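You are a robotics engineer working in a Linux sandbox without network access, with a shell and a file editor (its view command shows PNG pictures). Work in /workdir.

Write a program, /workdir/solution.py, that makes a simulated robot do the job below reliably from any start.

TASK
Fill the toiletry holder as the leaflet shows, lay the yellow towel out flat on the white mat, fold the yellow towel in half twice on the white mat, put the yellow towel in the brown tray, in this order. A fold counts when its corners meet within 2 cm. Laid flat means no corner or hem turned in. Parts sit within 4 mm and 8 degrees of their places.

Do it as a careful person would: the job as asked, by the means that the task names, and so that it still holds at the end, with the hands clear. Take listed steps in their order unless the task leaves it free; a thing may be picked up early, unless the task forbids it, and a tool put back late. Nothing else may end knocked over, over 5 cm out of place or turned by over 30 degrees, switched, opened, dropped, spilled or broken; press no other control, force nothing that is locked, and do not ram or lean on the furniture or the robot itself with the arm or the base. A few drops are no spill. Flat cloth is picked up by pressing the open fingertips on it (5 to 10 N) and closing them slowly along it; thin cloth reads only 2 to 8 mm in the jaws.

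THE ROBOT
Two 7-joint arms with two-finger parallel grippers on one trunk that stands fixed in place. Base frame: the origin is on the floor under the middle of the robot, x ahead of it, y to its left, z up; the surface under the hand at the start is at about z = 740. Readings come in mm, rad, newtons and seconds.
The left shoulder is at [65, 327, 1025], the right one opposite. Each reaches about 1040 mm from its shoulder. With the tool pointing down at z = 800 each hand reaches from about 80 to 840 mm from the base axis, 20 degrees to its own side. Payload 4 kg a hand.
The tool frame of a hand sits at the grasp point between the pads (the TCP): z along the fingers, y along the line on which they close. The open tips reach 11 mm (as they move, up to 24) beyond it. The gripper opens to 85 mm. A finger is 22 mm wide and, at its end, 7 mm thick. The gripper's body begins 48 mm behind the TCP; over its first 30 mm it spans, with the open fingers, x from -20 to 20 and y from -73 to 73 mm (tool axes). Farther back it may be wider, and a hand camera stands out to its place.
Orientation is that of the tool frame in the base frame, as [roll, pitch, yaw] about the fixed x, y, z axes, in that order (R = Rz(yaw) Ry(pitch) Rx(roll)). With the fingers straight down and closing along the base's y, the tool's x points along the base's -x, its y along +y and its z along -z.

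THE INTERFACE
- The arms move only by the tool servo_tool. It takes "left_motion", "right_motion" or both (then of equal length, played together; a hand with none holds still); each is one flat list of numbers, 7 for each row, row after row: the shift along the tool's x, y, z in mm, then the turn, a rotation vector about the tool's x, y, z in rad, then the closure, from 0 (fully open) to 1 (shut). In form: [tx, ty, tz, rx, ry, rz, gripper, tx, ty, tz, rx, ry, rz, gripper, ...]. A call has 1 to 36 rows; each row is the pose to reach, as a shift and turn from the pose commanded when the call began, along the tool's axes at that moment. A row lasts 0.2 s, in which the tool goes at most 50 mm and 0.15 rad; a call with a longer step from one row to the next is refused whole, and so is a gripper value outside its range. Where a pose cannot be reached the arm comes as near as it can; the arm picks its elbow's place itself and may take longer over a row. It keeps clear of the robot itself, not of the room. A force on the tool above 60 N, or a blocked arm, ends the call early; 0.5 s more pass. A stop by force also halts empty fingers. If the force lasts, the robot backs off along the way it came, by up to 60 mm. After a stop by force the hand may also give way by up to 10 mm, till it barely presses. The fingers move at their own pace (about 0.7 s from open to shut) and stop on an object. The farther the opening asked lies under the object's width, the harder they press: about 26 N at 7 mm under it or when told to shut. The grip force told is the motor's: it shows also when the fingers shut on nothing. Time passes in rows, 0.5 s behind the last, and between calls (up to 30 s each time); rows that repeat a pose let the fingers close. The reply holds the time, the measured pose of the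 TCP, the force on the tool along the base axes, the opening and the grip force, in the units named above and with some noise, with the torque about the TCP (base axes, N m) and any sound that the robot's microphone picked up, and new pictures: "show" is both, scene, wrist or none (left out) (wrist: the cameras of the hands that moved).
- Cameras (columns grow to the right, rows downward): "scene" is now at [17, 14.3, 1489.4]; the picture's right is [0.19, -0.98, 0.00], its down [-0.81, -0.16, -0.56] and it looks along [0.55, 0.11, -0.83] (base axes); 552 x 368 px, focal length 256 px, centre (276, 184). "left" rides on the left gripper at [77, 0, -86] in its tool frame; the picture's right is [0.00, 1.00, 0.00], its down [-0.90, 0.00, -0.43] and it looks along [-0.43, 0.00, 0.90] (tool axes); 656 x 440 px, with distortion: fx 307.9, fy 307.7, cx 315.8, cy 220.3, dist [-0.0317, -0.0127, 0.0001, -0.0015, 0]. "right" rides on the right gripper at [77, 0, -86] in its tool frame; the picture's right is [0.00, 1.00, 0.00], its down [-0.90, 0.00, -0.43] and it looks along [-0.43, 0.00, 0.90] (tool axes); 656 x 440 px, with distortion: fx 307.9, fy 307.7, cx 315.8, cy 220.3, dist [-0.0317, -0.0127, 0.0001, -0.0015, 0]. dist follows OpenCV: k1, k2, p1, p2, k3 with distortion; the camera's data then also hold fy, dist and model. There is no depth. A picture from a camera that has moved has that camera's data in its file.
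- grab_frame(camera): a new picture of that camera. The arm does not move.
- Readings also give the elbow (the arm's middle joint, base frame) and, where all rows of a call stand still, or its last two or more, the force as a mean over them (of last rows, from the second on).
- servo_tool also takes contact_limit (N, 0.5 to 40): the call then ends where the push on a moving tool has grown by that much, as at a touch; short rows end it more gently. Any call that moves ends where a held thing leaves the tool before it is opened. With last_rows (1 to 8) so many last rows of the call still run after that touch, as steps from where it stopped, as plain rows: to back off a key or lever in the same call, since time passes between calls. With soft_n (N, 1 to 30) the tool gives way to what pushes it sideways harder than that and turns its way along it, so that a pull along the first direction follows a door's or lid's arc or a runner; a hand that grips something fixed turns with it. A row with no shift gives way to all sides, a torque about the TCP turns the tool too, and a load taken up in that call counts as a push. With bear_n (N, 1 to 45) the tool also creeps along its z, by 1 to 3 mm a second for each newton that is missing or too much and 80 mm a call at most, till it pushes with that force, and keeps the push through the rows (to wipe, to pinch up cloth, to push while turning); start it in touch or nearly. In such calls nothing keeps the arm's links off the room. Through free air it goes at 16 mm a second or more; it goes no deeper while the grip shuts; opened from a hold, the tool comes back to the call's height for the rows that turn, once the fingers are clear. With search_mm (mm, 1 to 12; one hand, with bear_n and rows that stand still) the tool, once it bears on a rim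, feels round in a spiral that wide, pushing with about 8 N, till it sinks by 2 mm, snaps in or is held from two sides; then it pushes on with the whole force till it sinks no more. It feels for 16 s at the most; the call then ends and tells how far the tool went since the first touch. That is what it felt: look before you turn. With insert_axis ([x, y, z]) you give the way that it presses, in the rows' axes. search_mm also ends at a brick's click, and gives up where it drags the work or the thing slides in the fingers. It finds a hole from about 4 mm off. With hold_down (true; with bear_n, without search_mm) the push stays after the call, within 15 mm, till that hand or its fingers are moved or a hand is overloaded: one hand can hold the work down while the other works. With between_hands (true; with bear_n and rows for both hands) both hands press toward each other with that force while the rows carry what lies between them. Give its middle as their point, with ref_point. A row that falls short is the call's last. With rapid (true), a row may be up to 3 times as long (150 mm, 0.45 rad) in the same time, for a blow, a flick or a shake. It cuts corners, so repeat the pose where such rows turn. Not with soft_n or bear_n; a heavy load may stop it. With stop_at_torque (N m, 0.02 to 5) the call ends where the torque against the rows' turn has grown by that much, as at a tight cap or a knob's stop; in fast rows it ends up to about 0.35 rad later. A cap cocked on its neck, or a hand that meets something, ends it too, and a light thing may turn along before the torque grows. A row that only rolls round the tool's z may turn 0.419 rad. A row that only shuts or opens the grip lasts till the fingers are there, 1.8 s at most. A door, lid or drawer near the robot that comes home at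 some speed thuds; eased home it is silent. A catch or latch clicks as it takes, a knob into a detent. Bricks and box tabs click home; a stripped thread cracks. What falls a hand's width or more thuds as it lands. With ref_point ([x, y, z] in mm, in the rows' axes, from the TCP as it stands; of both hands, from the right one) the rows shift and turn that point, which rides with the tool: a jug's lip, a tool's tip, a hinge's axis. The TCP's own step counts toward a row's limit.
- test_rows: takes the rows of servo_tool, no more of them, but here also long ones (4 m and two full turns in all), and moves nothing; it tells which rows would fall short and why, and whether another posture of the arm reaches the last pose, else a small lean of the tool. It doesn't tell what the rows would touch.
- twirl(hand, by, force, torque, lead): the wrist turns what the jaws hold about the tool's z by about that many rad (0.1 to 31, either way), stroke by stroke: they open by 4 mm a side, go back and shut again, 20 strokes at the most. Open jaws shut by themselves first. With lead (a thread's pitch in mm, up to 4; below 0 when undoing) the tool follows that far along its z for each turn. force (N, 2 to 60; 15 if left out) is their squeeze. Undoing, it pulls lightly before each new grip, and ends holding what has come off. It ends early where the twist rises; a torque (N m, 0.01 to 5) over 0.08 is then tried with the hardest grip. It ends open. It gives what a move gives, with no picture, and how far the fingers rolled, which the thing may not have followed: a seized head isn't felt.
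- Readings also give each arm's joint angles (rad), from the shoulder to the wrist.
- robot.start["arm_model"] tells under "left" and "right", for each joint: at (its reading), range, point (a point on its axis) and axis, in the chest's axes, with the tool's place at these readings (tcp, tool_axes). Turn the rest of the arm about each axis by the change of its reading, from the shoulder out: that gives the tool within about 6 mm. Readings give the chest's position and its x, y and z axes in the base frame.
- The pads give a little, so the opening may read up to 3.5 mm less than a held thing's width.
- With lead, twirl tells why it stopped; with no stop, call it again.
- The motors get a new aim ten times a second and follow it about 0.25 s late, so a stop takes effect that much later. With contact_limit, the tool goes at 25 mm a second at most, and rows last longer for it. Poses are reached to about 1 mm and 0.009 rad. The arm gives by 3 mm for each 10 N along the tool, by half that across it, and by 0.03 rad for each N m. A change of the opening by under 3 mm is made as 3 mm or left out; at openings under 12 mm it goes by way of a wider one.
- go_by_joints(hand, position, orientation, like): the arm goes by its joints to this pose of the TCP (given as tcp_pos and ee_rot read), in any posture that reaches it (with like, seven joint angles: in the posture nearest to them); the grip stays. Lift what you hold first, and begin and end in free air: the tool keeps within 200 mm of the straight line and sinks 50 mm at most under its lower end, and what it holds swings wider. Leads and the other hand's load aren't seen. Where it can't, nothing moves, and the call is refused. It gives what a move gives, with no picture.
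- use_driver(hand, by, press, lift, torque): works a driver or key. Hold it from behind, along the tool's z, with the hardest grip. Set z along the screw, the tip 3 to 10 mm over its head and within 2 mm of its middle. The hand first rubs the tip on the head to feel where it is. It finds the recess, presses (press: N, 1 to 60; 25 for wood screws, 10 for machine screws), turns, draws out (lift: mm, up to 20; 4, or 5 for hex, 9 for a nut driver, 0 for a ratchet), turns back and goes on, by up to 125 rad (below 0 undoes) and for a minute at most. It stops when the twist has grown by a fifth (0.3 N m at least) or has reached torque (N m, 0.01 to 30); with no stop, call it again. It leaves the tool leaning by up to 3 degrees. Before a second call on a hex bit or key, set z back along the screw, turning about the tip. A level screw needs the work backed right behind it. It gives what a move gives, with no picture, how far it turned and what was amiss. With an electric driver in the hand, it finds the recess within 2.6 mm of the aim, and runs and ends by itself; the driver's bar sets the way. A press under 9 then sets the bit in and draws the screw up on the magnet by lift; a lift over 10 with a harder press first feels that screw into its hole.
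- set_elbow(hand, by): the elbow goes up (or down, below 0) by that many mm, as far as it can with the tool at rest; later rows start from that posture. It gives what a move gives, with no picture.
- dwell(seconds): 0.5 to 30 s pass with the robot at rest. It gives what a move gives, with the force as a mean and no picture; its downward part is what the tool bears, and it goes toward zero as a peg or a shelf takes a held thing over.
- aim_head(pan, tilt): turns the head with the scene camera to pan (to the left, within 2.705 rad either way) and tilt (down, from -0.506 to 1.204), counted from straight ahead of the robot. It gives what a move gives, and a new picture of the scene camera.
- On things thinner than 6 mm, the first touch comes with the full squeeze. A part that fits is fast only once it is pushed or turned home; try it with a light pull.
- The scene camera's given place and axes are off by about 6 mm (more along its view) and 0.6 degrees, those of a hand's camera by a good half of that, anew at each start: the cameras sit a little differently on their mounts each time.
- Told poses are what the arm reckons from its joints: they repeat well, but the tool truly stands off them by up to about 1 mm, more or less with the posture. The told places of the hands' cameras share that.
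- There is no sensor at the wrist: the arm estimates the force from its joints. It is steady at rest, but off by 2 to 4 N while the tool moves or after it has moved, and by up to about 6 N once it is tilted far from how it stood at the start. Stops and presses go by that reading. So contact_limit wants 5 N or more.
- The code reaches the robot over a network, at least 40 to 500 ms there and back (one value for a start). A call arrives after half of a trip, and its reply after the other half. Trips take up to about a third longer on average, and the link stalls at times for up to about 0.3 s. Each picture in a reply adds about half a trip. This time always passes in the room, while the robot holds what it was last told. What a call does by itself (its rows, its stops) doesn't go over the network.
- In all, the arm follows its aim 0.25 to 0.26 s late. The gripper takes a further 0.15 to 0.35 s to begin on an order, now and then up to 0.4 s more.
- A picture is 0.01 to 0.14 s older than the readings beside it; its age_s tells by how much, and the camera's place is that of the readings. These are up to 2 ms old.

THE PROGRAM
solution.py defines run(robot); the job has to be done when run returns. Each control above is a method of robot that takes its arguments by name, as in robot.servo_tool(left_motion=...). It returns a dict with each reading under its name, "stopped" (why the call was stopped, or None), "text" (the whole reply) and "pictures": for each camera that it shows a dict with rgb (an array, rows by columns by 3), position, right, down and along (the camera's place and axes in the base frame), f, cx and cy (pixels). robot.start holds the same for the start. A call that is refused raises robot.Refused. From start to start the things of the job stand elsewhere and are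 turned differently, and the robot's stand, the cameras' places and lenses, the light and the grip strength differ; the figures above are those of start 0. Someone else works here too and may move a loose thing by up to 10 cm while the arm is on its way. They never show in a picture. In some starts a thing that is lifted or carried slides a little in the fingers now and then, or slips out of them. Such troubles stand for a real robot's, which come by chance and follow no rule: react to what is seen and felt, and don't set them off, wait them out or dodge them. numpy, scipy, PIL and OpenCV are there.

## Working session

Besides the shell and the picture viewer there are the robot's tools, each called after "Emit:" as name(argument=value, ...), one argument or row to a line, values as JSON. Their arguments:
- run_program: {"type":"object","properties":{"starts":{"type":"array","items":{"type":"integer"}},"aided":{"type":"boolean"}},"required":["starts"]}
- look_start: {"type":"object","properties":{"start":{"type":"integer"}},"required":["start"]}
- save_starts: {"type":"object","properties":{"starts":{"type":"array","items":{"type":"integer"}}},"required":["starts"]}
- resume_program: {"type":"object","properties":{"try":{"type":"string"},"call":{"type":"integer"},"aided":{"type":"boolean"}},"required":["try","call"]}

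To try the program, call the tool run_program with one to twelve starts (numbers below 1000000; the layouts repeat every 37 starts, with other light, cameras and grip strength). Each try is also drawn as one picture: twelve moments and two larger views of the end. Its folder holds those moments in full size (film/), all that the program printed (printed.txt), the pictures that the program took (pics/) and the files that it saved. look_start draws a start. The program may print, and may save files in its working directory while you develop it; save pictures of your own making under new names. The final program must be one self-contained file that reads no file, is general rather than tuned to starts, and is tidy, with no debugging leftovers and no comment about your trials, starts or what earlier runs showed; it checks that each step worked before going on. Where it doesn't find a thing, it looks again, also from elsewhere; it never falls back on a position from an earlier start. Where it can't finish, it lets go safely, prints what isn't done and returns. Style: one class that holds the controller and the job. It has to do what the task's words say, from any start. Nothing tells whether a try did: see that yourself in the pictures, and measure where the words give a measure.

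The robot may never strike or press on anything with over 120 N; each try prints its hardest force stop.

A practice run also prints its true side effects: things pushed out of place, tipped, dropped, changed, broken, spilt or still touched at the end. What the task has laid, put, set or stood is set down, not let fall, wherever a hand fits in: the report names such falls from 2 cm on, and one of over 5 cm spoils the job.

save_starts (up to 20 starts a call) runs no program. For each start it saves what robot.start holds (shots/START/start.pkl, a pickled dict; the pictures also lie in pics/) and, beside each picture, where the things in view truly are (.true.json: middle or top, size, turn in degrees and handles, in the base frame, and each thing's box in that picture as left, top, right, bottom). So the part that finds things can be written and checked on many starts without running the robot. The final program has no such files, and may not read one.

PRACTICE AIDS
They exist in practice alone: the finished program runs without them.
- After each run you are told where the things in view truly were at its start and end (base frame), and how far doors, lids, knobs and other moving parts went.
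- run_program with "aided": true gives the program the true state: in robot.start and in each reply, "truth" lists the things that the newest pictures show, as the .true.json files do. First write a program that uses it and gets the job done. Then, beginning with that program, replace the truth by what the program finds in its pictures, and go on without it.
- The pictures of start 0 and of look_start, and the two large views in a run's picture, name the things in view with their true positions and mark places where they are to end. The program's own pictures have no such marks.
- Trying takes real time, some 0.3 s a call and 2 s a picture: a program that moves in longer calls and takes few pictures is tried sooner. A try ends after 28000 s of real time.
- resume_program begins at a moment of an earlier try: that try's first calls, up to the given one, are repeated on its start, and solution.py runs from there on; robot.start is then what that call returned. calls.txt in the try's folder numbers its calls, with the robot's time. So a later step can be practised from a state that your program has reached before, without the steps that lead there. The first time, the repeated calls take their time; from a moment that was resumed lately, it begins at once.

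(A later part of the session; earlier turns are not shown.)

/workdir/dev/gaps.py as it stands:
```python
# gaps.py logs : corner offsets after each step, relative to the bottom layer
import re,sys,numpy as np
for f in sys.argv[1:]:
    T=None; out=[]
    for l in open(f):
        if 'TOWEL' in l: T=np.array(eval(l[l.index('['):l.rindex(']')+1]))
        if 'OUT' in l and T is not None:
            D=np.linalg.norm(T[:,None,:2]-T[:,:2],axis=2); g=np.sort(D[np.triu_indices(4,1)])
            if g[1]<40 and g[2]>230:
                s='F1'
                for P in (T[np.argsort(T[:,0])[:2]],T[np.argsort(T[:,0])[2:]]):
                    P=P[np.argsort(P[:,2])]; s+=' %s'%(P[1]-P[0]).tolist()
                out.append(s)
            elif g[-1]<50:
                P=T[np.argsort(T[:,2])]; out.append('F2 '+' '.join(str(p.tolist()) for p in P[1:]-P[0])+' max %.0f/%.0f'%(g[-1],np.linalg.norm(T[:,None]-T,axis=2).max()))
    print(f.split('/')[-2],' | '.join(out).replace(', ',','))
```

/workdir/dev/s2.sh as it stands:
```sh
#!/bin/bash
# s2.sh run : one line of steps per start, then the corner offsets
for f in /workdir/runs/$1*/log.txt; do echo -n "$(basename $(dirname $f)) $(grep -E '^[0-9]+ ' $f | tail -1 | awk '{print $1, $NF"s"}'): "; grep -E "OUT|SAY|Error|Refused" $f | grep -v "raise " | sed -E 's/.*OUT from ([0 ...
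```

```bash
cd /workdir; dev/s2.sh 090; grep -E "PRE|END|REL" runs/090*/log.txt | sed 's/runs\/090_start//; s/\/log.txt//' | cut -c1-170
```

```text
090_start37 282 2580s: 22:0.43,164x330,- 41:0.96,293x297,0 61:0.50,305x150,1 78:0.29,189x169,- 112:0.36,252x173,- 132:0.50,303x152,1 150:0.52,171x317,- 171:0.75,308x252,- 188:0.97,294x296,0 208:0.50,306x149,1 225:0.26,159x149,2 245:0.24,144x154,2 251:0.24,145x154,2 !round 1 done 261:0.24,145x154,2 !out of time 
090_start39 343 2684s: 20:0.43,164x329,- 39:0.97,298x294,0 58:0.50,301x150,1 75:0.28,166x158,- 105:0.35,276x137,- 124:0.68,302x258,- 146:0.96,298x294,0 165:0.50,300x151,1 182:0.24,140x162,- 212:0.37,278x162,- !the towel has not come along: out of reach. 231:0.37,249x159,- 249:0.49,299x154,- 267:0.64,294x211,- 286:0.97,295x297,0 305:0.50,299x153,1 323:0.24,152x152,2 !out of time 
090_start45 319 2507s: 20:0.43,164x329,- 39:0.97,298x297,0 59:0.51,306x153,1 76:0.28,173x154,- 106:0.41,274x170,- 126:0.50,292x154,1 144:0.52,297x160,1 161:0.51,157x298,- 180:0.50,151x297,- 201:0.51,161x283,- 220:0.96,289x296,0 240:0.50,301x149,1 258:0.25,143x166,- 289:0.24,161x149,- !out of time 
090_start46 235 1108s: 22:0.43,163x328,- 41:0.62,323x199,- 58:0.97,296x295,0 79:0.51,301x154,1 96:0.24,144x152,2 116:0.20,134x155,- 122:0.20,134x156,- !round 1 done 132:0.20,134x156,- 142:0.43,321x161,- !the hands cannot get at the towel. !a move ended early: out of reach. !a move ended early: out of reach. !a move ended early: out of reach. !a move ended early: out of reach. !a move ended early: out of reach. !a move ended early: out of reach. !a move ended early: out of reach. !a move ended early: out of reach. !a move ended early: out of reach. !a move ended early: out of reach. !a move ended early: out of reach. !a move ended early: out of reach.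 !a move ended early: out of reach. !a move ended early: out of reach. !a move ended early: out of reach. !a move ended early: out of reach. !a move ended early: out of reach. !a move ended early: out of reach. !a move ended early: out of reach. !a move ended early: out of reach. !a move ended early: out of reach. !a move ended early: out of reach. !a move ended early: out of reach. !a move ended early: out of reach. !a move ended early: out of reach. !a move ended early: out of reach. !a move ended early: out of reach. !a move ended early: out of reach.     j.survey(); j.tend_towel(); log('!round 1 done'); j.tend_towel(); log('  SAY Done') 
090_start50 350 2644s: 20:0.43,164x329,- 39:0.79,300x256,- 57:0.97,295x294,0 76:0.50,304x150,1 93:0.26,162x152,- 114:0.39,326x147,- 132:0.49,270x211,- 152:0.73,292x247,- 170:0.97,293x295,0 190:0.50,303x150,1 207:0.28,183x160,- 220:0.32,272x132,- 249:0.38,278x142,- 267:0.54,311x186,- 284:0.97,297x294,0 303:0.50,306x148,1 320:0.28,186x148,- 332:0.38,261x168,- !out of time 
090_start51 291 2707s: 20:0.43,164x330,- 39:0.61,319x199,- 56:0.96,301x292,0 75:0.49,304x148,1 92:0.27,166x155,- 122:0.32,209x197,- 136:0.39,315x144,- !the towel has not come along: out of reach. 154:0.24,148x187,- 168:0.35,278x167,- 186:0.45,273x238,- 206:0.88,291x287,- 225:0.97,294x294,0 244:0.50,302x147,1 261:0.27,169x154,- !out of time 
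090_start52 322 2297s: 22:0.43,164x329,- 40:0.59,308x194,- 58:0.97,300x292,0 78:0.50,301x152,1 95:0.25,145x155,2 115:0.21,131x157,- 121:0.21,131x157,- !round 1 done 131:0.21,132x156,- 150:0.47,343x176,- 171:0.73,288x283,- 188:0.96,295x293,0 207:0.49,303x148,1 224:0.28,177x152,- 238:0.39,321x152,- 258:0.95,289x304,0 277:0.50,298x154,1 294:0.25,149x155,2 314:0.22,137x156,- 320:0.22,137x156,- !Done 
090_start54 314 2508s: 20:0.43,164x329,- 39:0.64,289x245,- !missed the towel. 55:0.71,293x244,- 74:0.82,292x251,- 93:0.97,296x295,0 113:0.50,304x148,1 130:0.28,180x152,- 144:0.49,313x204,- 162:0.76,291x279,- 180:0.97,293x298,0 201:0.50,300x149,1 218:0.26,162x157,2 238:0.25,159x155,2 244:0.25,159x154,- !round 1 done 254:0.25,159x154,2 282:0.24,159x154,- !out of time 
090_start58 350 2620s: 20:0.43,164x329,- 40:0.81,300x259,- 58:0.97,294x295,0 78:0.49,303x147,1 95:0.25,155x152,2 115:0.25,160x155,- 121:0.25,161x155,- !round 1 done 131:0.25,160x155,- 159:0.41,292x151,- 177:0.37,159x271,- 197:0.72,304x251,- 215:0.97,296x294,0 235:0.50,303x150,1 252:0.28,174x154,- 273:0.34,336x136,- 294:0.73,307x259,- 313:0.97,294x305,0 333:0.50,306x153,1 !out of time 
090_start68 289 2544s: 24:0.42,155x343,- 43:0.51,292x194,- 61:0.77,297x234,- 80:0.97,295x294,0 100:0.50,304x150,1 117:0.24,143x154,- 131:0.42,341x180,- 151:0.76,276x287,- 171:0.95,291x296,- 190:0.97,294x296,0 210:0.50,303x152,1 227:0.24,148x155,- 257:0.26,174x147,- !out of time 
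090_start69 307 2652s: 20:0.43,158x339,- 37:0.79,298x260,- 57:0.97,296x295,0 76:0.50,302x150,1 93:0.27,171x152,- 105:0.35,253x159,- 124:0.52,175x287,- 145:0.96,298x296,0 166:0.50,297x149,1 183:0.26,166x150,- 213:0.35,252x146,- 231:0.47,297x155,- 249:0.56,306x180,- 269:0.64,294x201,- 287:0.97,300x292,0 !out of time 
090_start72 358 2612s: 20:0.43,164x330,- 37:0.97,295x298,0 57:0.51,301x150,1 76:0.28,174x162,- 88:0.49,350x160,- 106:0.75,289x282,- 125:0.96,291x300,0 145:0.50,300x152,1 162:0.26,162x152,2 182:0.23,144x156,- 188:0.23,144x156,- !round 1 done 198:0.23,144x156,- 217:0.46,287x221,- 237:0.93,295x300,- 254:0.97,292x301,0 273:0.50,298x151,1 290:0.26,171x157,- 320:0.38,262x167,- 338:0.50,300x158,1 !out of time 
090_start37 F1 [-3,9,16] [-4,-3,9] | F1 [-19,17,12] [-13,-10,6] | F1 [-2,2,15] [-4,0,16] | F2 [17,3,4] [-2,-5,12] [-15,-6,27] max 33/40 | F2 [10,8,3] [-5,1,14] [-9,1,35] max 20/38 | F2 [10,8,3] [-5,1,14] [-9,1,35] max 20/38 | F2 [10,8,3] [-5,1,14] [-9,1,35] max 20/38
090_start39 F1 [2,7,16] [-4,-3,9] | F2 [-33,-1,0] [-28,8,11] [-40,3,20] max 40/45 | F1 [2,6,17] [0,-2,14] | F1 [13,-10,0] [-9,-25,6] | F1 [3,1,11] [-3,-4,15] | F2 [8,3,0] [14,-11,8] [4,-28,20] max 31/37
090_start45 F1 [0,4,15] [-1,-6,8] | F2 [-36,-6,0] [-29,-4,11] [-39,-10,19] max 40/45 | F1 [-3,0,11] [1,-4,6] | F1 [2,-11,8] [0,-16,1] | F1 [5,281,5] [5,-277,0] | F1 [5,287,7] [16,-290,0] | F1 [1,2,14] [2,-5,10]
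090_start46 F1 [3,10,10] [-5,6,20] | F2 [-12,8,4] [25,6,23] [1,5,40] max 37/42 | F2 [38,15,9] [3,7,19] [33,15,32] max 41/48 | F2 [38,15,9] [3,7,19] [33,15,32] max 41/48 | F2 [38,15,9] [3,7,19] [33,15,32] max 41/48
090_start50 F1 [2,3,17] [-4,-1,15] | F1 [-1,2,14] [-4,-3,5] | F1 [2,0,15] [-2,0,17]
090_start51 F1 [-5,4,13] [-5,1,20] | F2 [11,7,1] [-13,12,14] [-29,-3,26] max 41/48 | F1 [1,6,13] [-4,-5,6] | F2 [-30,4,0] [-33,16,20] [-42,6,22] max 42/48
090_start52 F1 [0,19,13] [-6,1,18] | F2 [-14,9,2] [29,15,21] [5,10,40] max 43/47 | F1 [-1,4,11] [-4,-2,13] | F1 [-1,1,11] [-5,-4,15] | F2 [15,-10,0] [20,0,7] [13,-13,21] max 20/28 | F2 [27,-3,0] [33,5,2] [27,-8,9] max 33/33 | F2 [27,-3,0] [33,5,2] [27,-8,9] max 33/33
090_start54 F1 [0,4,15] [-3,0,14] | F1 [4,0,13] [-3,3,12] | F2 [-20,-9,0] [-21,-19,11] [-21,-12,23] max 28/33 | F2 [-23,-24,3] [-28,-27,23] [-25,-17,30] max 39/45 | F2 [-23,-24,3] [-28,-27,23] [-25,-17,30] max 39/45 | F2 [-23,-24,3] [-28,-27,23] [-25,-17,30] max 39/45
090_start58 F1 [-2,3,13] [-6,4,19] | F2 [-12,-24,0] [23,-22,18] [8,-25,39] max 35/47 | F2 [-12,-24,0] [23,-22,18] [8,-25,39] max 35/47 | F2 [-12,-24,0] [23,-22,18] [8,-25,39] max 35/47 | F1 [-27,8,1] [-20,-4,3] | F1 [3,7,15] [-5,-4,11] | F1 [-5,0,14] [-5,-2,13]
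090_start68 F1 [1,3,16] [-6,-2,14] | F2 [-10,1,4] [28,10,19] [5,4,38] max 39/42 | F1 [-2,1,16] [-1,0,16] | F2 [10,13,0] [-4,2,28] [-7,3,42] max 20/46
090_start69 F1 [3,4,16] [-9,0,15] | F1 [-1,5,14] [-3,2,8] | F2 [-31,-5,0] [-19,-14,10] [-22,-9,17] max 31/31 | F1 [-5,-12,7] [4,10,4]
090_start72 F1 [4,5,16] [0,-3,9] | F2 [-35,-11,0] [-25,-9,11] [-39,-28,16] max 48/51 | F1 [-3,-5,16] [-5,0,12] | F2 [14,8,0] [-8,2,12] [-14,0,23] max 29/37 | F2 [7,16,0] [-14,2,19] [-19,-1,30] max 31/43 | F2 [7,16,0] [-14,2,19] [-19,-1,30] max 31/43 | F2 [7,16,0] [-14,2,19] [-19,-1,30] max 31/43 | F1 [4,1,14] [-3,-8,12] | F2 [41,4,0] [19,-7,8] [19,-15,19] max 41/41 | F1 [-12,1,1] [13,32,2]
37:  PRE [[-149, -63, 21], [-146, -72, 5], [140, -69, 5], [136, -72, 14]] box [305.0, 150.0] order [3, 0, 1, 2]
37:  END [[29, 13], [-22, -21], [-32, -30]] [5, 5, 14, 22] max 75
37:  PRE [[-149, -68, 20], [-147, -70, 5], [137, -65, 5], [133, -65, 21]] box [306.0, 149.0] order [0, 1, 2, 3]
37:  END [[17, 3], [-2, -5], [-15, -6]] [5, 9, 17, 32] max 33
37:  REL before box [159.0, 149.0] [[17, 0], [-3, -5], [-16, -3]] [5, 9, 17, 32] max 33
37:  REL n0 tray box [144.0, 154.0] [[12, 3], [-4, 3], [-8, 5]] [8, 11, 22, 43] max 20
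39:  PRE [[-147, -68, 21], [-149, -75, 5], [141, -71, 5], [137, -74, 14]] box [301.0, 150.0] order [3, 0, 1, 2]
39:  END [[33, -1], [5, 9], [-7, 4]] [5, 5, 16, 25] max 40
39:  PRE [[-139, -64, 23], [-142, -70, 6], [147, -70, 5], [147, -72, 19]] box [300.0, 151.0] order [3, 2, 1, 0]
39:  END [[13, -7], [48, -13], [53, -21]] [6, 5, 8, 24] max 57
39:  PRE [[-135, -70, 17], [-138, -71, 6], [149, -62, 5], [146, -66, 20]] box [299.0, 153.0] order [1, 2, 3, 0]
39:  END [[8, 3], [14, -11], [4, -28]] [5, 5, 13, 25] max 31
39:  REL before box [152.0, 152.0] [[8, 3], [14, -11], [5, -28]] [5, 5, 13, 25] max 31
45:  PRE [[-148, -62, 20], [-148, -66, 5], [140, -66, 5], [139, -71, 13]] box [306.0, 153.0] order [3, 0, 1, 2]
45:  END [[36, 5], [7, 2], [-3, -4]] [5, 5, 16, 24] max 40
45:  PRE [[-139, -67, 19], [-140, -69, 5], [146, -68, 5], [147, -74, 15]] box [301.0, 149.0] order [3, 2, 1, 0]
45:  END [[14, -5], [47, -16], [49, -27]] [5, 5, 13, 20] max 56
46:  PRE [[-149, -64, 15], [-151, -74, 5], [136, -69, 6], [130, -63, 26]] box [301.0, 154.0] order [0, 1, 2, 3]
46:  END [[12, -7], [37, 0], [13, -2]] [9, 5, 28, 45] max 37
46:  REL before box [144.0, 152.0] [[12, -8], [37, -2], [13, -3]] [9, 5, 28, 45] max 37
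46:  REL n0 tray box [134.0, 155.0] [[-5, -6], [36, -4], [31, -3]] [29, 10, 19, 42] max 41
50:  PRE [[-147, -61, 22], [-149, -64, 5], [140, -66, 5], [136, -67, 20]] box [304.0, 150.0] order [0, 1, 2, 3]
50:  END [[67, 14], [47, 21], [32, 9]] [5, 6, 11, 33] max 68
50:  PRE [[-147, -63, 22], [-146, -65, 8], [139, -70, 5], [135, -73, 10]] box [303.0, 150.0] order [0, 3, 2, 1]
50:  END [[43, 14], [-10, -8], [-14, -12]] [5, 5, 15, 19] max 63
50:  PRE [[-148, -66, 20], [-150, -66, 5], [140, -68, 5], [138, -68, 22]] box [306.0, 148.0] order [0, 1, 2, 3]
50:  END [[39, 25], [-10, -2], [-14, 0]] [5, 5, 16, 34] max 59
51:  PRE [[-148, -69, 18], [-143, -73, 5], [143, -68, 5], [138, -67, 25]] box [304.0, 148.0] order [0, 1, 2, 3]
51:  END [[11, 7], [-13, 12], [-29, -3]] [5, 6, 19, 31] max 41
51:  PRE [[-146, -69, 18], [-147, -75, 5], [136, -67, 13], [132, -72, 19]] box [302.0, 147.0] order [1, 0, 3, 2]
51:  END [[30, -4], [-3, 12], [-12, 2]] [5, 5, 25, 27] max 42
52:  PRE [[-149, -56, 18], [-149, -75, 5], [138, -66, 5], [132, -65, 23]] box [301.0, 152.0] order [0, 1, 2, 3]
52:  END [[14, -9], [43, 7], [19, 1]] [7, 5, 26, 45] max 43
52:  REL before box [145.0, 155.0] [[14, -9], [43, 5], [19, 1]] [7, 5, 26, 45] max 43
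52:  REL n0 tray box [131.0, 157.0] [[52, -1], [31, 3], [24, -1]] [19, 9, 15, 33] max 52
52:  PRE [[-148, -72, 17], [-147, -76, 6], [136, -70, 8], [132, -72, 21]] box [303.0, 148.0] order [1, 0, 3, 2]
52:  END [[23, 3], [-32, 2], [-30, -4]] [5, 5, 20, 29] max 55
52:  PRE [[-137, -67, 16], [-136, -68, 5], [150, -62, 5], [145, -66, 20]] box [298.0, 154.0] order [1, 2, 3, 0]
52:  END [[14, -11], [20, -1], [12, -14]] [5, 5, 12, 26] max 20
52:  REL before box [149.0, 155.0] [[14, -11], [20, -2], [12, -14]] [5, 5, 12, 26] max 20
52:  REL n0 tray box [137.0, 156.0] [[27, -5], [33, 2], [26, -10]] [8, 8, 10, 17] max 33
54:  PRE [[-148, -66, 20], [-148, -70, 5], [139, -68, 5], [136, -68, 19]] box [304.0, 148.0] order [0, 1, 2, 3]
54:  END [[27, 20], [-24, -7], [-25, -2]] [5, 5, 16, 29] max 58
54:  PRE [[-134, -69, 18], [-138, -70, 5], [151, -71, 5], [148, -68, 17]] box [300.0, 149.0] order [2, 1, 0, 3]
54:  END [[20, 10], [-1, -10], [-1, -3]] [5, 5, 16, 28] max 28
54:  REL before box [162.0, 157.0] [[20, 9], [-1, -10], [-1, -3]] [5, 5, 16, 28] max 28
54:  REL n0 tray box [159.0, 155.0] [[27, 19], [-6, -2], [-1, 7]] [11, 8, 31, 38] max 39
58:  PRE [[-138, -66, 18], [-136, -69, 5], [149, -70, 7], [143, -66, 26]] box [303.0, 147.0] order [2, 3, 0, 1]
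58:  END [[34, 13], [62, -4], [42, -7]] [5, 5, 26, 43] max 62
58:  REL before box [155.0, 152.0] [[33, 15], [62, 0], [42, -4]] [5, 5, 26, 43] max 62
58:  REL n0 tray box [160.0, 155.0] [[14, 23], [35, -1], [20, -3]] [8, 8, 26, 47] max 35
58:  PRE [[-148, -64, 22], [-151, -71, 7], [139, -66, 7], [134, -70, 18]] box [303.0, 150.0] order [3, 0, 1, 2]
58:  END [[14, -10], [-36, -11], [-38, -16]] [5, 5, 18, 27] max 52
58:  PRE [[-151, -63, 21], [-146, -63, 7], [141, -65, 5], [136, -67, 18]] box [306.0, 153.0] order [0, 3, 2, 1]
58:  END [[7, 7], [31, 1], [16, -4]] [9, 5, 33, 41] max 31
68:  PRE [[-147, -67, 21], [-148, -70, 5], [138, -64, 5], [132, -67, 19]] box [304.0, 150.0] order [0, 1, 2, 3]
68:  END [[10, -1], [38, 10], [15, 3]] [9, 5, 24, 43] max 39
68:  PRE [[-147, -65, 22], [-145, -66, 6], [138, -68, 5], [137, -68, 21]] box [303.0, 152.0] order [0, 3, 2, 1]
68:  END [[10, 13], [-4, 2], [-7, 3]] [5, 5, 33, 47] max 20
69:  PRE [[-147, -68, 21], [-150, -72, 5], [139, -68, 5], [130, -69, 20]] box [302.0, 150.0] order [0, 1, 2, 3]
69:  END [[12, -1], [-31, -6], [-43, -8]] [5, 8, 16, 29] max 55
69:  PRE [[-138, -68, 20], [-137, -73, 6], [146, -74, 5], [144, -72, 13]] box [297.0, 149.0] order [2, 1, 0, 3]
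69:  END [[31, 3], [12, -10], [9, -4]] [5, 5, 15, 22] max 31
72:  PRE [[-146, -67, 21], [-150, -72, 5], [138, -71, 5], [138, -74, 14]] box [301.0, 150.0] order [3, 0, 1, 2]
72:  END [[35, 10], [10, 2], [-5, -17]] [5, 5, 16, 21] max 48
72:  PRE [[-145, -64, 24], [-142, -59, 8], [143, -69, 6], [138, -69, 18]] box [300.0, 152.0] order [0, 3, 2, 1]
72:  END [[14, 8], [-8, 2], [-14, 0]] [5, 5, 17, 28] max 29
72:  REL before box [162.0, 152.0] [[14, 7], [-8, 2], [-14, 1]] [5, 5, 17, 28] max 29
72:  REL n0 tray box [144.0, 156.0] [[9, 15], [-14, 4], [-19, 2]] [8, 8, 27, 38] max 31
72:  PRE [[-136, -68, 19], [-140, -69, 5], [149, -63, 5], [146, -71, 17]] box [298.0, 151.0] order [1, 2, 3, 0]
72:  END [[41, 4], [19, -7], [19, -15]] [5, 5, 13, 24] max 41
```

```bash
cd /workdir; cat bak/src_cornerfold/g_fold.py; diff bak/src_cornerfold/h_tray.py src/h_tray.py | head -60; cat dev/x_all.py; cat dev/mk.sh; ls dev
```

```text
    # ---------------------------------------------------------------- folding the towel

    def corner_near(self, view, expected, ahead, side):
        """The towel's corner near where it is expected, as far ahead as any layer reaches there."""
        outline = self.silhouette(view, expected, 45)
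        near = [] if outline is None else outline[np.linalg.norm(outline - expected, axis=1) < 40]
        if len(near) < 20:
            raise Setback("the towel has slid away")
        corner = near[(near @ (ahead + side)).argmax()] + 1.5 * (ahead + side)
        return corner + max(((near - corner) @ ahead).max() - 2, 0) * ahead

    def fold(self, outline, layers):
        """Carry a hem over onto the opposite one: the left hem of the flat towel, the near end of the strip."""
        def stage(points, z, lean, opening=0.0):
            poses = {hand: np.array([*point, TABLE + z, bearing(way) + 90, *(lean * way), opening])
                     for hand, point in zip(HANDS, points)}
            if layers == 2:
                poses["left"][4:6] -= 12 * across(way)
                poses["right"][3:6] += [-180, *(12 * across(way))]
            return poses

        # The second fold pushes its inner layer out; the first one allows for half of that by a shear.
        inset, shear, short, lean = {1: (12, 12, (30, 36), 0), 2: (19, -1, (38, 38), 8)}[layers]
        level = 2 + 10 * layers
        left, right, right_goal, left_goal = np.roll(self.corners(outline), -1 - layers, 0)
        way = unit(left_goal + right_goal - left - right) if layers == 1 else unit(left_goal - left)
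        inward = np.array([[-1], [1]]) * across(way)
        if layers == 2:  # the open side of the strip has no single corner
            end = outline[(outline - left) @ inward[0] > 100]
            right = left + 146 * inward[0] + np.percentile((end - left) @ way, 3) * way
        starts = np.array([left, right]) + inset * inward
        goals = starts + (np.array([left_goal, right_goal]) - starts) @ way[:, None] * way
        self.pinch(stage(starts + 16 * way, 4 * layers, 4 + 2 * layers, 38), outline, way)
        self.haul([stage(starts + share * (goals - starts), z, tilt)
                   for share, z, tilt in ((0.12, 35, 6), (0.27, 80, 5), (0.51, 125, 0), (0.72, 85, 0))], step=20, rest=2)
        corners = np.array([self.corner_near(self.look(hand), goal, way, -side)
                            for hand, goal, side in zip(HANDS, (left_goal, right_goal), inward)])
        aside = (corners - [left, right]).mean(0) if layers == 1 else corners[0] - left_goal
        goals += ((corners - goals) @ way)[:, None] * way + (shear + aside @ across(way)) * across(way)
        points = goals - np.outer(short, way)
        self.haul([stage(points - 10 * way, level + 22, lean / 2), stage(points, level + 7, lean)], step=20)
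        self.carry([stage(points, level, lean)], step=4)
        # The rear fingers pin the cloth down while the front ones open and smooth the hem forward.
        for openings in ((10, 20, 30), (40, 50, 60, 70, 80)):
            self.carry([stage(points + opening / 2 * way, level, lean, opening) for opening in openings], rest=2)
        self.carry([stage(points + 40 * way, level + 25, lean, 80)], step=5)
        self.carry([{hand: self.changed(self.pose(hand), z=900) for hand in HANDS}])
        self.towel = (3 * goals + starts).mean(0) / 4
48,49c48,49
<     def bring_to_mat(self, outline):
<         """Pinch up an untidy towel in its middle and set it down on the mat."""
---
>     def shake_out(self, outline):
>         """Lift the towel by the top layer of its far right corner, so that it falls open, and draw it out over the mat."""
51c51
<             return {"right": np.array([*point, TABLE + z, -90, 0, 0, opening])}
---
>             return {"right": np.array([*point, TABLE + z, bearing(way) - 90, 0, 0, opening])}
53,55c53,57
<         places = (outline[::20, None] + outline[::20]).reshape(-1, 2) / 2
<         middle = max(places, key=lambda place: cv2.pointPolygonTest(outline.astype(np.float32), tuple(place), True))
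<         goal = self.towel_place() + [0, -40]
---
>         way, left = self.box(outline)[1]
>         places = (outline[::12, None] + outline[::12]).reshape(-1, 2) / 2
>         depths = np.array([cv2.pointPolygonTest(outline.astype(np.float32), tuple(place), True) for place in places])
>         places = places[depths >= min(depths.max(), 26)]
>         grip = places[(places @ (way - left)).argmax()] - 16 * way
57,60c59,73
<         self.pinch(stage(middle, 8, 60), outline)
<         self.haul([stage(middle, 270), stage(goal + [60, 0], 270), stage(goal, 60), stage(goal, 30)], step=25)
<         self.carry([stage(goal, 30, 80)] * 3 + [stage(goal, 160, 80)])
<         self.towel = goal
---
>         for opening in (34, 28, 42, 60):
>             try:
>                 self.pinch(stage(grip, 6, opening))
>                 if self.width("right") < 5.4 or opening > 40:
>                     break
>             except Setback:
>                 if opening == 60:
>                     raise
>             self.let_go()
>         y = self.seen["mat"]["place"][1] - 45
>         self.haul([stage(grip, 60), stage(grip - 40 * way, 250), stage((500, (grip[1] + y) / 2), 380), stage((420, y), 385)],
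>                   step=30, rest=4)
>         self.haul([stage((x, y), z) for x, z in ((435, 320), (525, 185), (630, 50), (650, 22))], step=30)
>         self.carry([stage((650 + opening / 2, y), 18, opening) for opening in (10, 30, 50, 70, 70)] + [stage((685, y), 160, 70)])
>         self.towel = np.array([555, y])
TRACE=['find','fit','take','insert','best_grip','is_seated','track_holder','set_down','can_carry']
def main(j): j.run()
#!/bin/bash
# mk.sh [experiment file] : build solution.py ; without argument the clean program
cd /workdir
if [ -z "$1" ]; then cat src/*.py > solution.py; else cat src/*.py $1 dev/harness.py > solution.py; fi
python3 -m py_compile solution.py && wc -l solution.py
python3 dev/smoke.py
a.png
b.png
base.py
bg.py
cam.py
cl.py
col.py
col2.py
col3.py
crop.py
e1.py
e2.py
e3.py
e4.py
f1.py
f2.py
f3.py
fl.py
ftr.py
gaps.py
grips.py
harness.py
hc.py
hc2.py
hc3.py
hc4.py
hg.py
hv.py
hv2.py
hv3.py
hv4.py
hv5.py
last.sh
leaf.py
lg.sh
m0.png
m12.png
m24.png
m36.png
mk.sh
mont.py
off.py
ort.py
outs.py
p.sh
pic.py
res.py
s2.sh
slides.py
smoke.py
spr.py
st.py
sub.py
sum.sh
sv.py
t1.py
t2.py
t3.py
t4.py
t5.py
t6.py
t7.py
t8.py
t9.py
tt.py
ttr.py
tv.py
tv2.py
tv3.py
tv4.py
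u.sh
v.py
x_all.py
x_c.py
x_d.py
x_f.py
x_g.py
x_k.py
x_m.py
x_n.py
x_p.py
x_q.py
x_r.py
x_s.py
x_t.py
x_top.py
x_tow.py
x_u.py
```

```bash
cd /workdir; cat dev/f2.py | head -30; echo ----; cat dev/f3.py | head -30; python3 dev/f3.py 082 | cut -c1-200 | head -40
```

```text
# f2.py runs : second fold: the near corners relative to the right fingertips at each call
import re,sys,glob,numpy as np
for f in sorted(sum([glob.glob(f'/workdir/runs/{r}*/log.txt') for r in sys.argv[1:]],[])):
    T=None; ev=[]; prev=None
    for l in open(f):
        if 'TOWEL' in l:
            T=np.array(eval(l[l.index('['):l.rindex(']')+1]))
            if ev: ev[-1]['T']=T
        m=re.match(r'(\d+) servo(.*?) l n(\d+) p(\[.*?\]) F(\[.*?\]) w([\d.]+).* r n(\d+) p(\[.*?\]) F(\[.*?\]) w([\d.]+)',l)
        if m: ev.append(dict(n=int(m[1]),p=np.array(eval(m[8])),F=eval(m[9]),w=float(m[10]),wl=float(m[6]),T=T,bear='bear' in l))
        if 'OUT from' in l:
            st=l.split('folds')[1].split()[0]; ib=[i for i,e in enumerate(ev) if e['bear']]
            if prev and prev[0]=='1' and ib and len(ev)>ib[-1]+7:
                T0=prev[1]; o=np.argsort(T0[:,0]); N=sorted(o[:2],key=lambda i:T0[i,2]); i=ib[-1]
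                def rel(e): return ' '.join('%3d,%3d'%((q-e['p'])[0],q[2]-e['p'][2]+24) for q in e['T'][N])
                print(f.split('/')[-2][9:],ev[i]['n'],'Nb=%d'%N[0],'w%4.1f'%ev[i+2]['w'],'| pre',rel(ev[ib[0]-1]),'| shut',rel(ev[i+1]),'| air',rel(ev[-7]),'| down',rel(ev[-5]),'| half',rel(ev[-4]),'| end %d'%(T[N[0],0]-T[N[1],0]))
            prev=(st,T); ev=[]
----
# f3.py runs : second fold: near corners relative to the right fingertips before the pinch (along, aside), grip, result
import re,sys,glob,numpy as np
R=[]
for f in sorted(sum([glob.glob(f'/workdir/runs/{r}*/log.txt') for r in sys.argv[1:]],[])):
    T=None; ev=[]; prev=None
    for l in open(f):
        if 'TOWEL' in l:
            T=np.array(eval(l[l.index('['):l.rindex(']')+1]))
            if ev: ev[-1]['T']=T
        m=re.match(r'(\d+) servo(.*?) l n(\d+) p(\[.*?\]) F(\[.*?\]) w([\d.]+).* r n(\d+) p(\[.*?\]) F(\[.*?\]) w([\d.]+) g([\d.]+)',l)
        if m: ev.append(dict(n=int(m[1]),p=np.array(eval(m[8])),F=eval(m[9]),w=float(m[10]),wl=float(m[6]),g=float(m[11]),T=T,bear='bear' in l))
        if 'OUT from' in l:
            st=l.split('folds')[1].split()[0]; ib=[i for i,e in enumerate(ev) if e['bear']]
            if prev and prev[0]=='1' and ib and len(ev)>ib[-1]+7:
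                T0=prev[1]; o=np.argsort(T0[:,0]); N=sorted(o[:2],key=lambda i:T0[i,2]); i=ib[-1]
                def rel(e): return ' '.join('%3d,%3d,%3d'%((q-e['p'])[0],(q-e['p'])[1],q[2]-e['p'][2]+24) for q in e['T'][N])
                G=np.linalg.norm(T[:,None,:2]-T[:,:2],axis=2).max()
                R.append((ev[i+2]['w'],'%s Nb=%d x%3d w%4.1f %4.1f %4.1f %4.1f z%2.0f F%2.0f| pre %s | shut %s | air %s| end %3d gap %3d'%(f.split('/')[-2][1:].replace('_start',':').ljust(5),N[0],ev[i]['p'][0],ev[i]['w'],ev[i+1]['w'],ev[i+2]['w'],ev[-7]['w'],ev[i]['p'][2]-764,ev[i]['F'][2],rel(ev[ib[0]-1]),rel(ev[i+1]),rel(ev[-7]),T[N[0],0]-T[N[1],0],G)))
            prev=(st,T); ev=[]
for r in sorted(R): print(r[1])
82:76 Nb=1 x422 w 4.8  2.8  2.4  2.4 z 6 F 8| pre -14, -2, -3  -1, -6,  3 | shut   1, -1, -2   1, -8, 11 | air -68, 96,-40   0, -7, 11| end -117 gap 161
82:75 Nb=0 x507 w 6.0  4.0  3.6  3.6 z 7 F 8| pre -12,-11, -2   0,-12,  6 | shut   3,-10,  0   1, -8, 16 | air   0,-10,  0   0, -7, 16| end -20 gap  21
82:77 Nb=0 x461 w 5.5  3.9  3.9  3.9 z 8 F 8| pre -13,-11,  0  -4,-11,  7 | shut   1, -9,  3   0, -7, 20 | air  -1,-10,  4   0, -5, 20| end -19 gap  19
82:84 Nb=0 x416 w 8.2  7.4  3.9  3.9 z 6 F 9| pre -14,-13, -3  -1,-13,  5 | shut   1, -9, -1   0, -8, 18 | air -69, 88,-45   0, -8, 18| end -110 gap 145
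82:82 Nb=3 x511 w 5.9  5.9  4.1  3.5 z 7 F 9| pre  -8, -9, -2  -1,-10,  5 | shut   1, -6,  1   2,-14, 14 | air  -1, -3,  2   0,-14, 10| end -21 gap  21
82:85 Nb=0 x416 w 6.0  6.0  4.4  4.4 z 7 F 8| pre -15,-12, -3  -1,-14,  7 | shut   3,-11,  1   2, -5, 18 | air  -1,-12,  1   0, -6, 18| end -22 gap  22
82:80 Nb=3 x470 w25.6 25.6  4.8  4.8 z 3 F 5| pre  -8, -8, -2  -6, -7,  6 | shut  -7, -7,  1  -7, -7, 14 | air   0,  0, -4   0,  5, 25| end -31 gap  32
82:86 Nb=0 x418 w 6.4  6.4  6.0  6.0 z 7 F 9| pre -12,-13, -2   1,-14,  6 | shut   2,-13,  4   1, -8, 18 | air   0,-12,  4   0, -8, 18| end -10 gap  13
82:83 Nb=1 x421 w 8.1  8.1  6.4  6.4 z 7 F10| pre -14, -2, -3   0, -5,  3 | shut   0,  0, -3   3, -9, 13 | air  -2, -1, -2   1, -9, 12| end -10 gap  17
82:78 Nb=1 x422 w 8.0  8.0  6.5  6.5 z 7 F10| pre -13, -6, -3  -3, -6,  4 | shut   1, -6, -2   3, -9, 15 | air  -1, -6, -1   0, -9, 14| end  -7 gap  10
82:79 Nb=1 x422 w 6.8  6.8  6.5  6.5 z 6 F 8| pre -14, -4, -3  -6, -4,  7 | shut   0, -3, -1   0, -8, 24 | air  -2, -3, -1   0, -4, 23| end -12 gap  19
82:81 Nb=0 x513 w 7.6  7.6  7.1  7.1 z 7 F 8| pre -13,-10, -2   2,-10,  5 | shut   1, -9,  0   4,-10, 15 | air  -1, -9,  0   2,-10, 14| end -11 gap  17
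```

```bash
cd /workdir; cat dev/harness.py; cat dev/st.py; cat /tmp/g.py; ls runs | sed 's/_start.*//' | uniq -c | tail -32 | tr '\n' ' '
```

```text
# ======== development harness
import pickle, time, functools, traceback, builtins
np.set_printoptions(precision=1, suppress=True, linewidth=250)
_log = open('log.txt', 'w')
def log(*a):
    builtins.print(*a, file=_log, flush=True)
def _short(x):
    if isinstance(x, dict):
        if 'hsv' in x: return '<%s %s>' % (x['camera'], x.get('n'))
        if 'place' in x and 'turn' in x: return '{%s yaw %.1f tilt %.1f %s}' % (x['place'], bearing(x['turn'][:, 0]), np.degrees(np.arccos(min(1, x['turn'][2, 2]))), ' '.join('%s %.2f' % (k, x[k]) for k in ('score', 'support') if k in x))
        return '{' + ', '.join('%s: %s' % (k, _short(v)) for k, v in x.items()) + '}'
    if isinstance(x, (list, tuple)): return '[' + ', '.join(_short(v) for v in x[:8]) + ']'
    if isinstance(x, np.ndarray): return str(x).replace('\n', '') if x.size < 17 else '<arr>'
    if isinstance(x, float): return '%.2f' % x
    return '<fn>' if callable(x) else str(x)
class Proxy:
    def __init__(s, r): s.r = r; s.start = r.start; s.Refused = r.Refused; s.n = 0; s.tape = []; s.truth = {}; s.t0 = time.time(); s.see(r.start)
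    def see(s, rep):
        T = rep.get('truth', []); T = T['things'] if isinstance(T, dict) else T
        for t in T:
            if t['name'] == 'yellow towel' and s.truth.get(t['name']) != t: log('      TOWEL', np.array(t['own_corners']).astype(int).tolist(), t['lies_open'], t['top_z'])
            elif t['name'] in s.truth and 'foot_top_z' in t and 'foot_top_z' in s.truth[t['name']] and s.truth[t['name']]['centre'] != t['centre']: log('      TRUE', t['name'], t['centre'], t['yaw'], t['tilt'])
            if t['name'] not in s.truth or 'centre' in t or 'centre' not in s.truth[t['name']]: s.truth[t['name']] = t
    def __getattr__(s, name):
        def f(**kw):
            rep = getattr(s.r, name)(**kw); s.n += 1
            if name == 'test_rows': log(s.n, 'test', rep['text'][:400].replace('\n', ' / '), int(time.time() - s.t0)); return rep
            hs = [h for h in HANDS if h + '_motion' in kw or kw.get('hand') == h]
            log(s.n, name[:5], {k: v for k, v in kw.items() if 'motion' not in k and k not in ('like', 'orientation', 'position')} or '', ' | '.join('%s n%d p%s F%s w%s g%s' % (h[0], len(kw.get(h + '_motion', [])) // 7, rep[h + '_tcp_pos'], rep[h + '_ft_force'], rep[h + '_gripper_width'], rep[h + '_grip_force']) for h in hs), (rep.get('stopped') or '')[:70].replace('stopped in ','').replace('the force on the tool changed by as much','touch'), rep.get('clock'), int(time.time() - s.t0))
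            for l in rep['text'].split('\n'):
                if not l.startswith(('clock', 'left_', 'right_', 'left joints', 'right joints', 'chest', 'head', 'truth')) and l.strip() and l!='taken' and l!=rep.get('stopped'): log('    >', l[:260])
            s.see(rep)
            return rep
        return f
def _trace(name):
    f = getattr(Job, name)
    def g(self, *a, **k):
        try: r = f(self, *a, **k)
        except Setback as e:
            log('  !', name, _short(a), e); raise
        log('  .', name, _short(a), '->', _short(r)); return r
    setattr(Job, name, g)
for _n in TRACE: _trace(_n)
_look = Job.look
def _look2(self, c):
    v = _look(self, c); v['n'] = self.robot.n; return v
Job.look = _look2
KEEP=('opening','gain','mount','seen','filled','held','towel','pinched','tried')
def checkpoint(j): pickle.dump({k: getattr(j, k) for k in KEEP}, open('state_%d.pkl' % j.robot.n, 'wb'))
_vt = Job.view_towel
def _vt2(j):
    checkpoint(j); n0=j.robot.n; o = _vt(j); C=j.corners(o); T=np.array(j.robot.truth.get('yellow towel',{}).get('own_corners',np.zeros((4,3))))
    log('  OUT from %d area %.2f'%(n0,j.area(o)/290**2),'box',j.box(o)[2].round(),'fill %.2f'%(j.area(o)/j.box(o)[2].prod()),'rel',(j.box(o)[0]-j.seen['mat']['place'][:2]).round(),'hems',np.linalg.norm(C-np.roll(C,-1,0),axis=1).round(),'tips',j.tips(o)[1].round(),'folds',j.folds(o),
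        'gaps',sorted(int(round(np.linalg.norm(T[i,:2]-T[k,:2]))) for i in range(4) for k in range(i)),'open',j.robot.truth.get('yellow towel',{}).get('lies_open'))
    return o
Job.view_towel = _vt2
_cm = Job.clear_mat
def _cm2(j): checkpoint(j); log('  CLEAR from %d room %.0f'%(j.robot.n,j.room_on_mat())); _cm(j); log('  CLEARED room %.0f'%j.room_on_mat(),_short(j.seen['holder']))
Job.clear_mat = _cm2
def print(*a): log('  SAY',*a)
def run(robot):
    j = Job(Proxy(robot))
    if 'STATE' in globals():
        import base64; j.robot.n=STATE[0]; j.__dict__.update(pickle.loads(base64.b64decode(STATE[1])))
    try: main(j)
    except Exception: traceback.print_exc(file=_log); builtins.print(traceback.format_exc()[-120:])
    log('mount', {k: v.round(2).tolist() for k, v in j.mount.items()}); _log.flush()
# st.py run call : the job's knowledge at a checkpoint, for a resumed try
import sys,base64
print('STATE=(%s,%r)'%(sys.argv[2],base64.b64encode(open(f'/workdir/runs/{sys.argv[1]}/state_{sys.argv[2]}.pkl','rb').read())))
import sys; sys.path.insert(0,'/workdir/dev')
from cl import *
O=pickle.load(open('/tmp/cl.pkl','rb'))
def measure(self,view,corner,way,N=30,cap=0.09,lam=0.018,floor=0.02):
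    axes = np.array([way, -across(way)])
    steps = np.arange(-80, 20, 0.5)
    grid = corner + np.stack(np.meshgrid(steps, steps, indexing="ij"), -1) @ axes
    pixels = self.project(view, np.dstack([grid, np.full(grid.shape[:2], TABLE + 28)]))
    yellow = self.sample(self.likeness(view, "towel"), pixels)
    yellow /= np.median(yellow[60:100, 60:100])
    def hem(image):
        image = gaussian_filter1d(image, 2, axis=1)
        def drop(reach): return np.roll(image, reach, 0) - np.roll(image, -reach, 0)
        edge = np.clip((drop(2) - np.clip(np.roll(drop(2),5,0),0,None) - floor) / cap, 0, 1) * (np.roll(image, 3, 0) > 0.4)
        total = np.zeros_like(edge)
        for _ in range(N):
            total = edge + maximum_filter1d(np.roll(total, 2, 1), 3, axis=0)
        return total / N
    score = hem(yellow) + hem(yellow.T).T - lam * (steps[:, None] + steps)
    score[:70]=score[:,:70]=-9
    top = np.unravel_index(score.argmax(), score.shape)
    T=self.onto(view,pixels[top],TABLE+28)
    beyond=pixels[top[0]-4:,top[1]-4:][yellow[top[0]-4:,top[1]-4:]>0.36]
    P=np.array([self.onto(view,p,TABLE+16) for p in beyond[::1]]) if len(beyond) else T[None]
    d=np.linalg.norm(((P-T)[:,:2]@axes.T).clip(0),axis=1)
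    return d.max(),T,P[d.argmax()]
if __name__=='__main__':
    V=[view(o) for o in O]
    R=[]
    for o,(j,v) in zip(O,V):
        g,T,E=measure(j,v,o['c'],o['way']); o['res']=(g,T,E)
        t=o['T']; A=np.array([o['way'],-across(o['way'])]); top=t[t[:,2].argmax()]; d=(t[:,:2]-top[:2])@A.T; vis=np.linalg.norm(d.clip(0),axis=1).max()
        R.append((o['kind'],gap(t),vis,g,*((T-top)[:2]@A.T)))
    for kind in ('mat','tray','mat2','tray2'):
        print(kind,' '.join('%.0f/%.0f/%.0f'%r[1:4] for r in sorted(R) if r[0]==kind))
    X=np.array([r[1:] for r in R]); print('err',np.percentile(X[:,2]-X[:,1],[2,10,50,90,98]).round(1),'T',np.percentile(X[:,3:],[2,10,50,90,98],axis=0).T.round(1))
    def ex(im,px,j,v,o):
        g,T,E=o['res']; cv2.circle(im,px(T),5,(255,255,255),1); cv2.circle(im,px(E),5,(0,0,0),1); cv2.putText(im,'%.0f'%g,(2,28),0,.45,(255,255,255),1)
    bad=np.argsort(-abs(X[:,2]-X[:,1]))[:18]; sheet([tile(O[i],extra=ex) for i in bad])
      1 059       1 060       1 061       1 062       8 063       1 064       1 065       1 066       1 067       1 068       1 069       1 070       1 071       1 072       1 073       1 074       8 075      12 076       1 077      12 078       1 079      12 080       1 081      12 082       1 083       1 084       1 085      12 086       1 087       1 088       1 089      12 090 
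```

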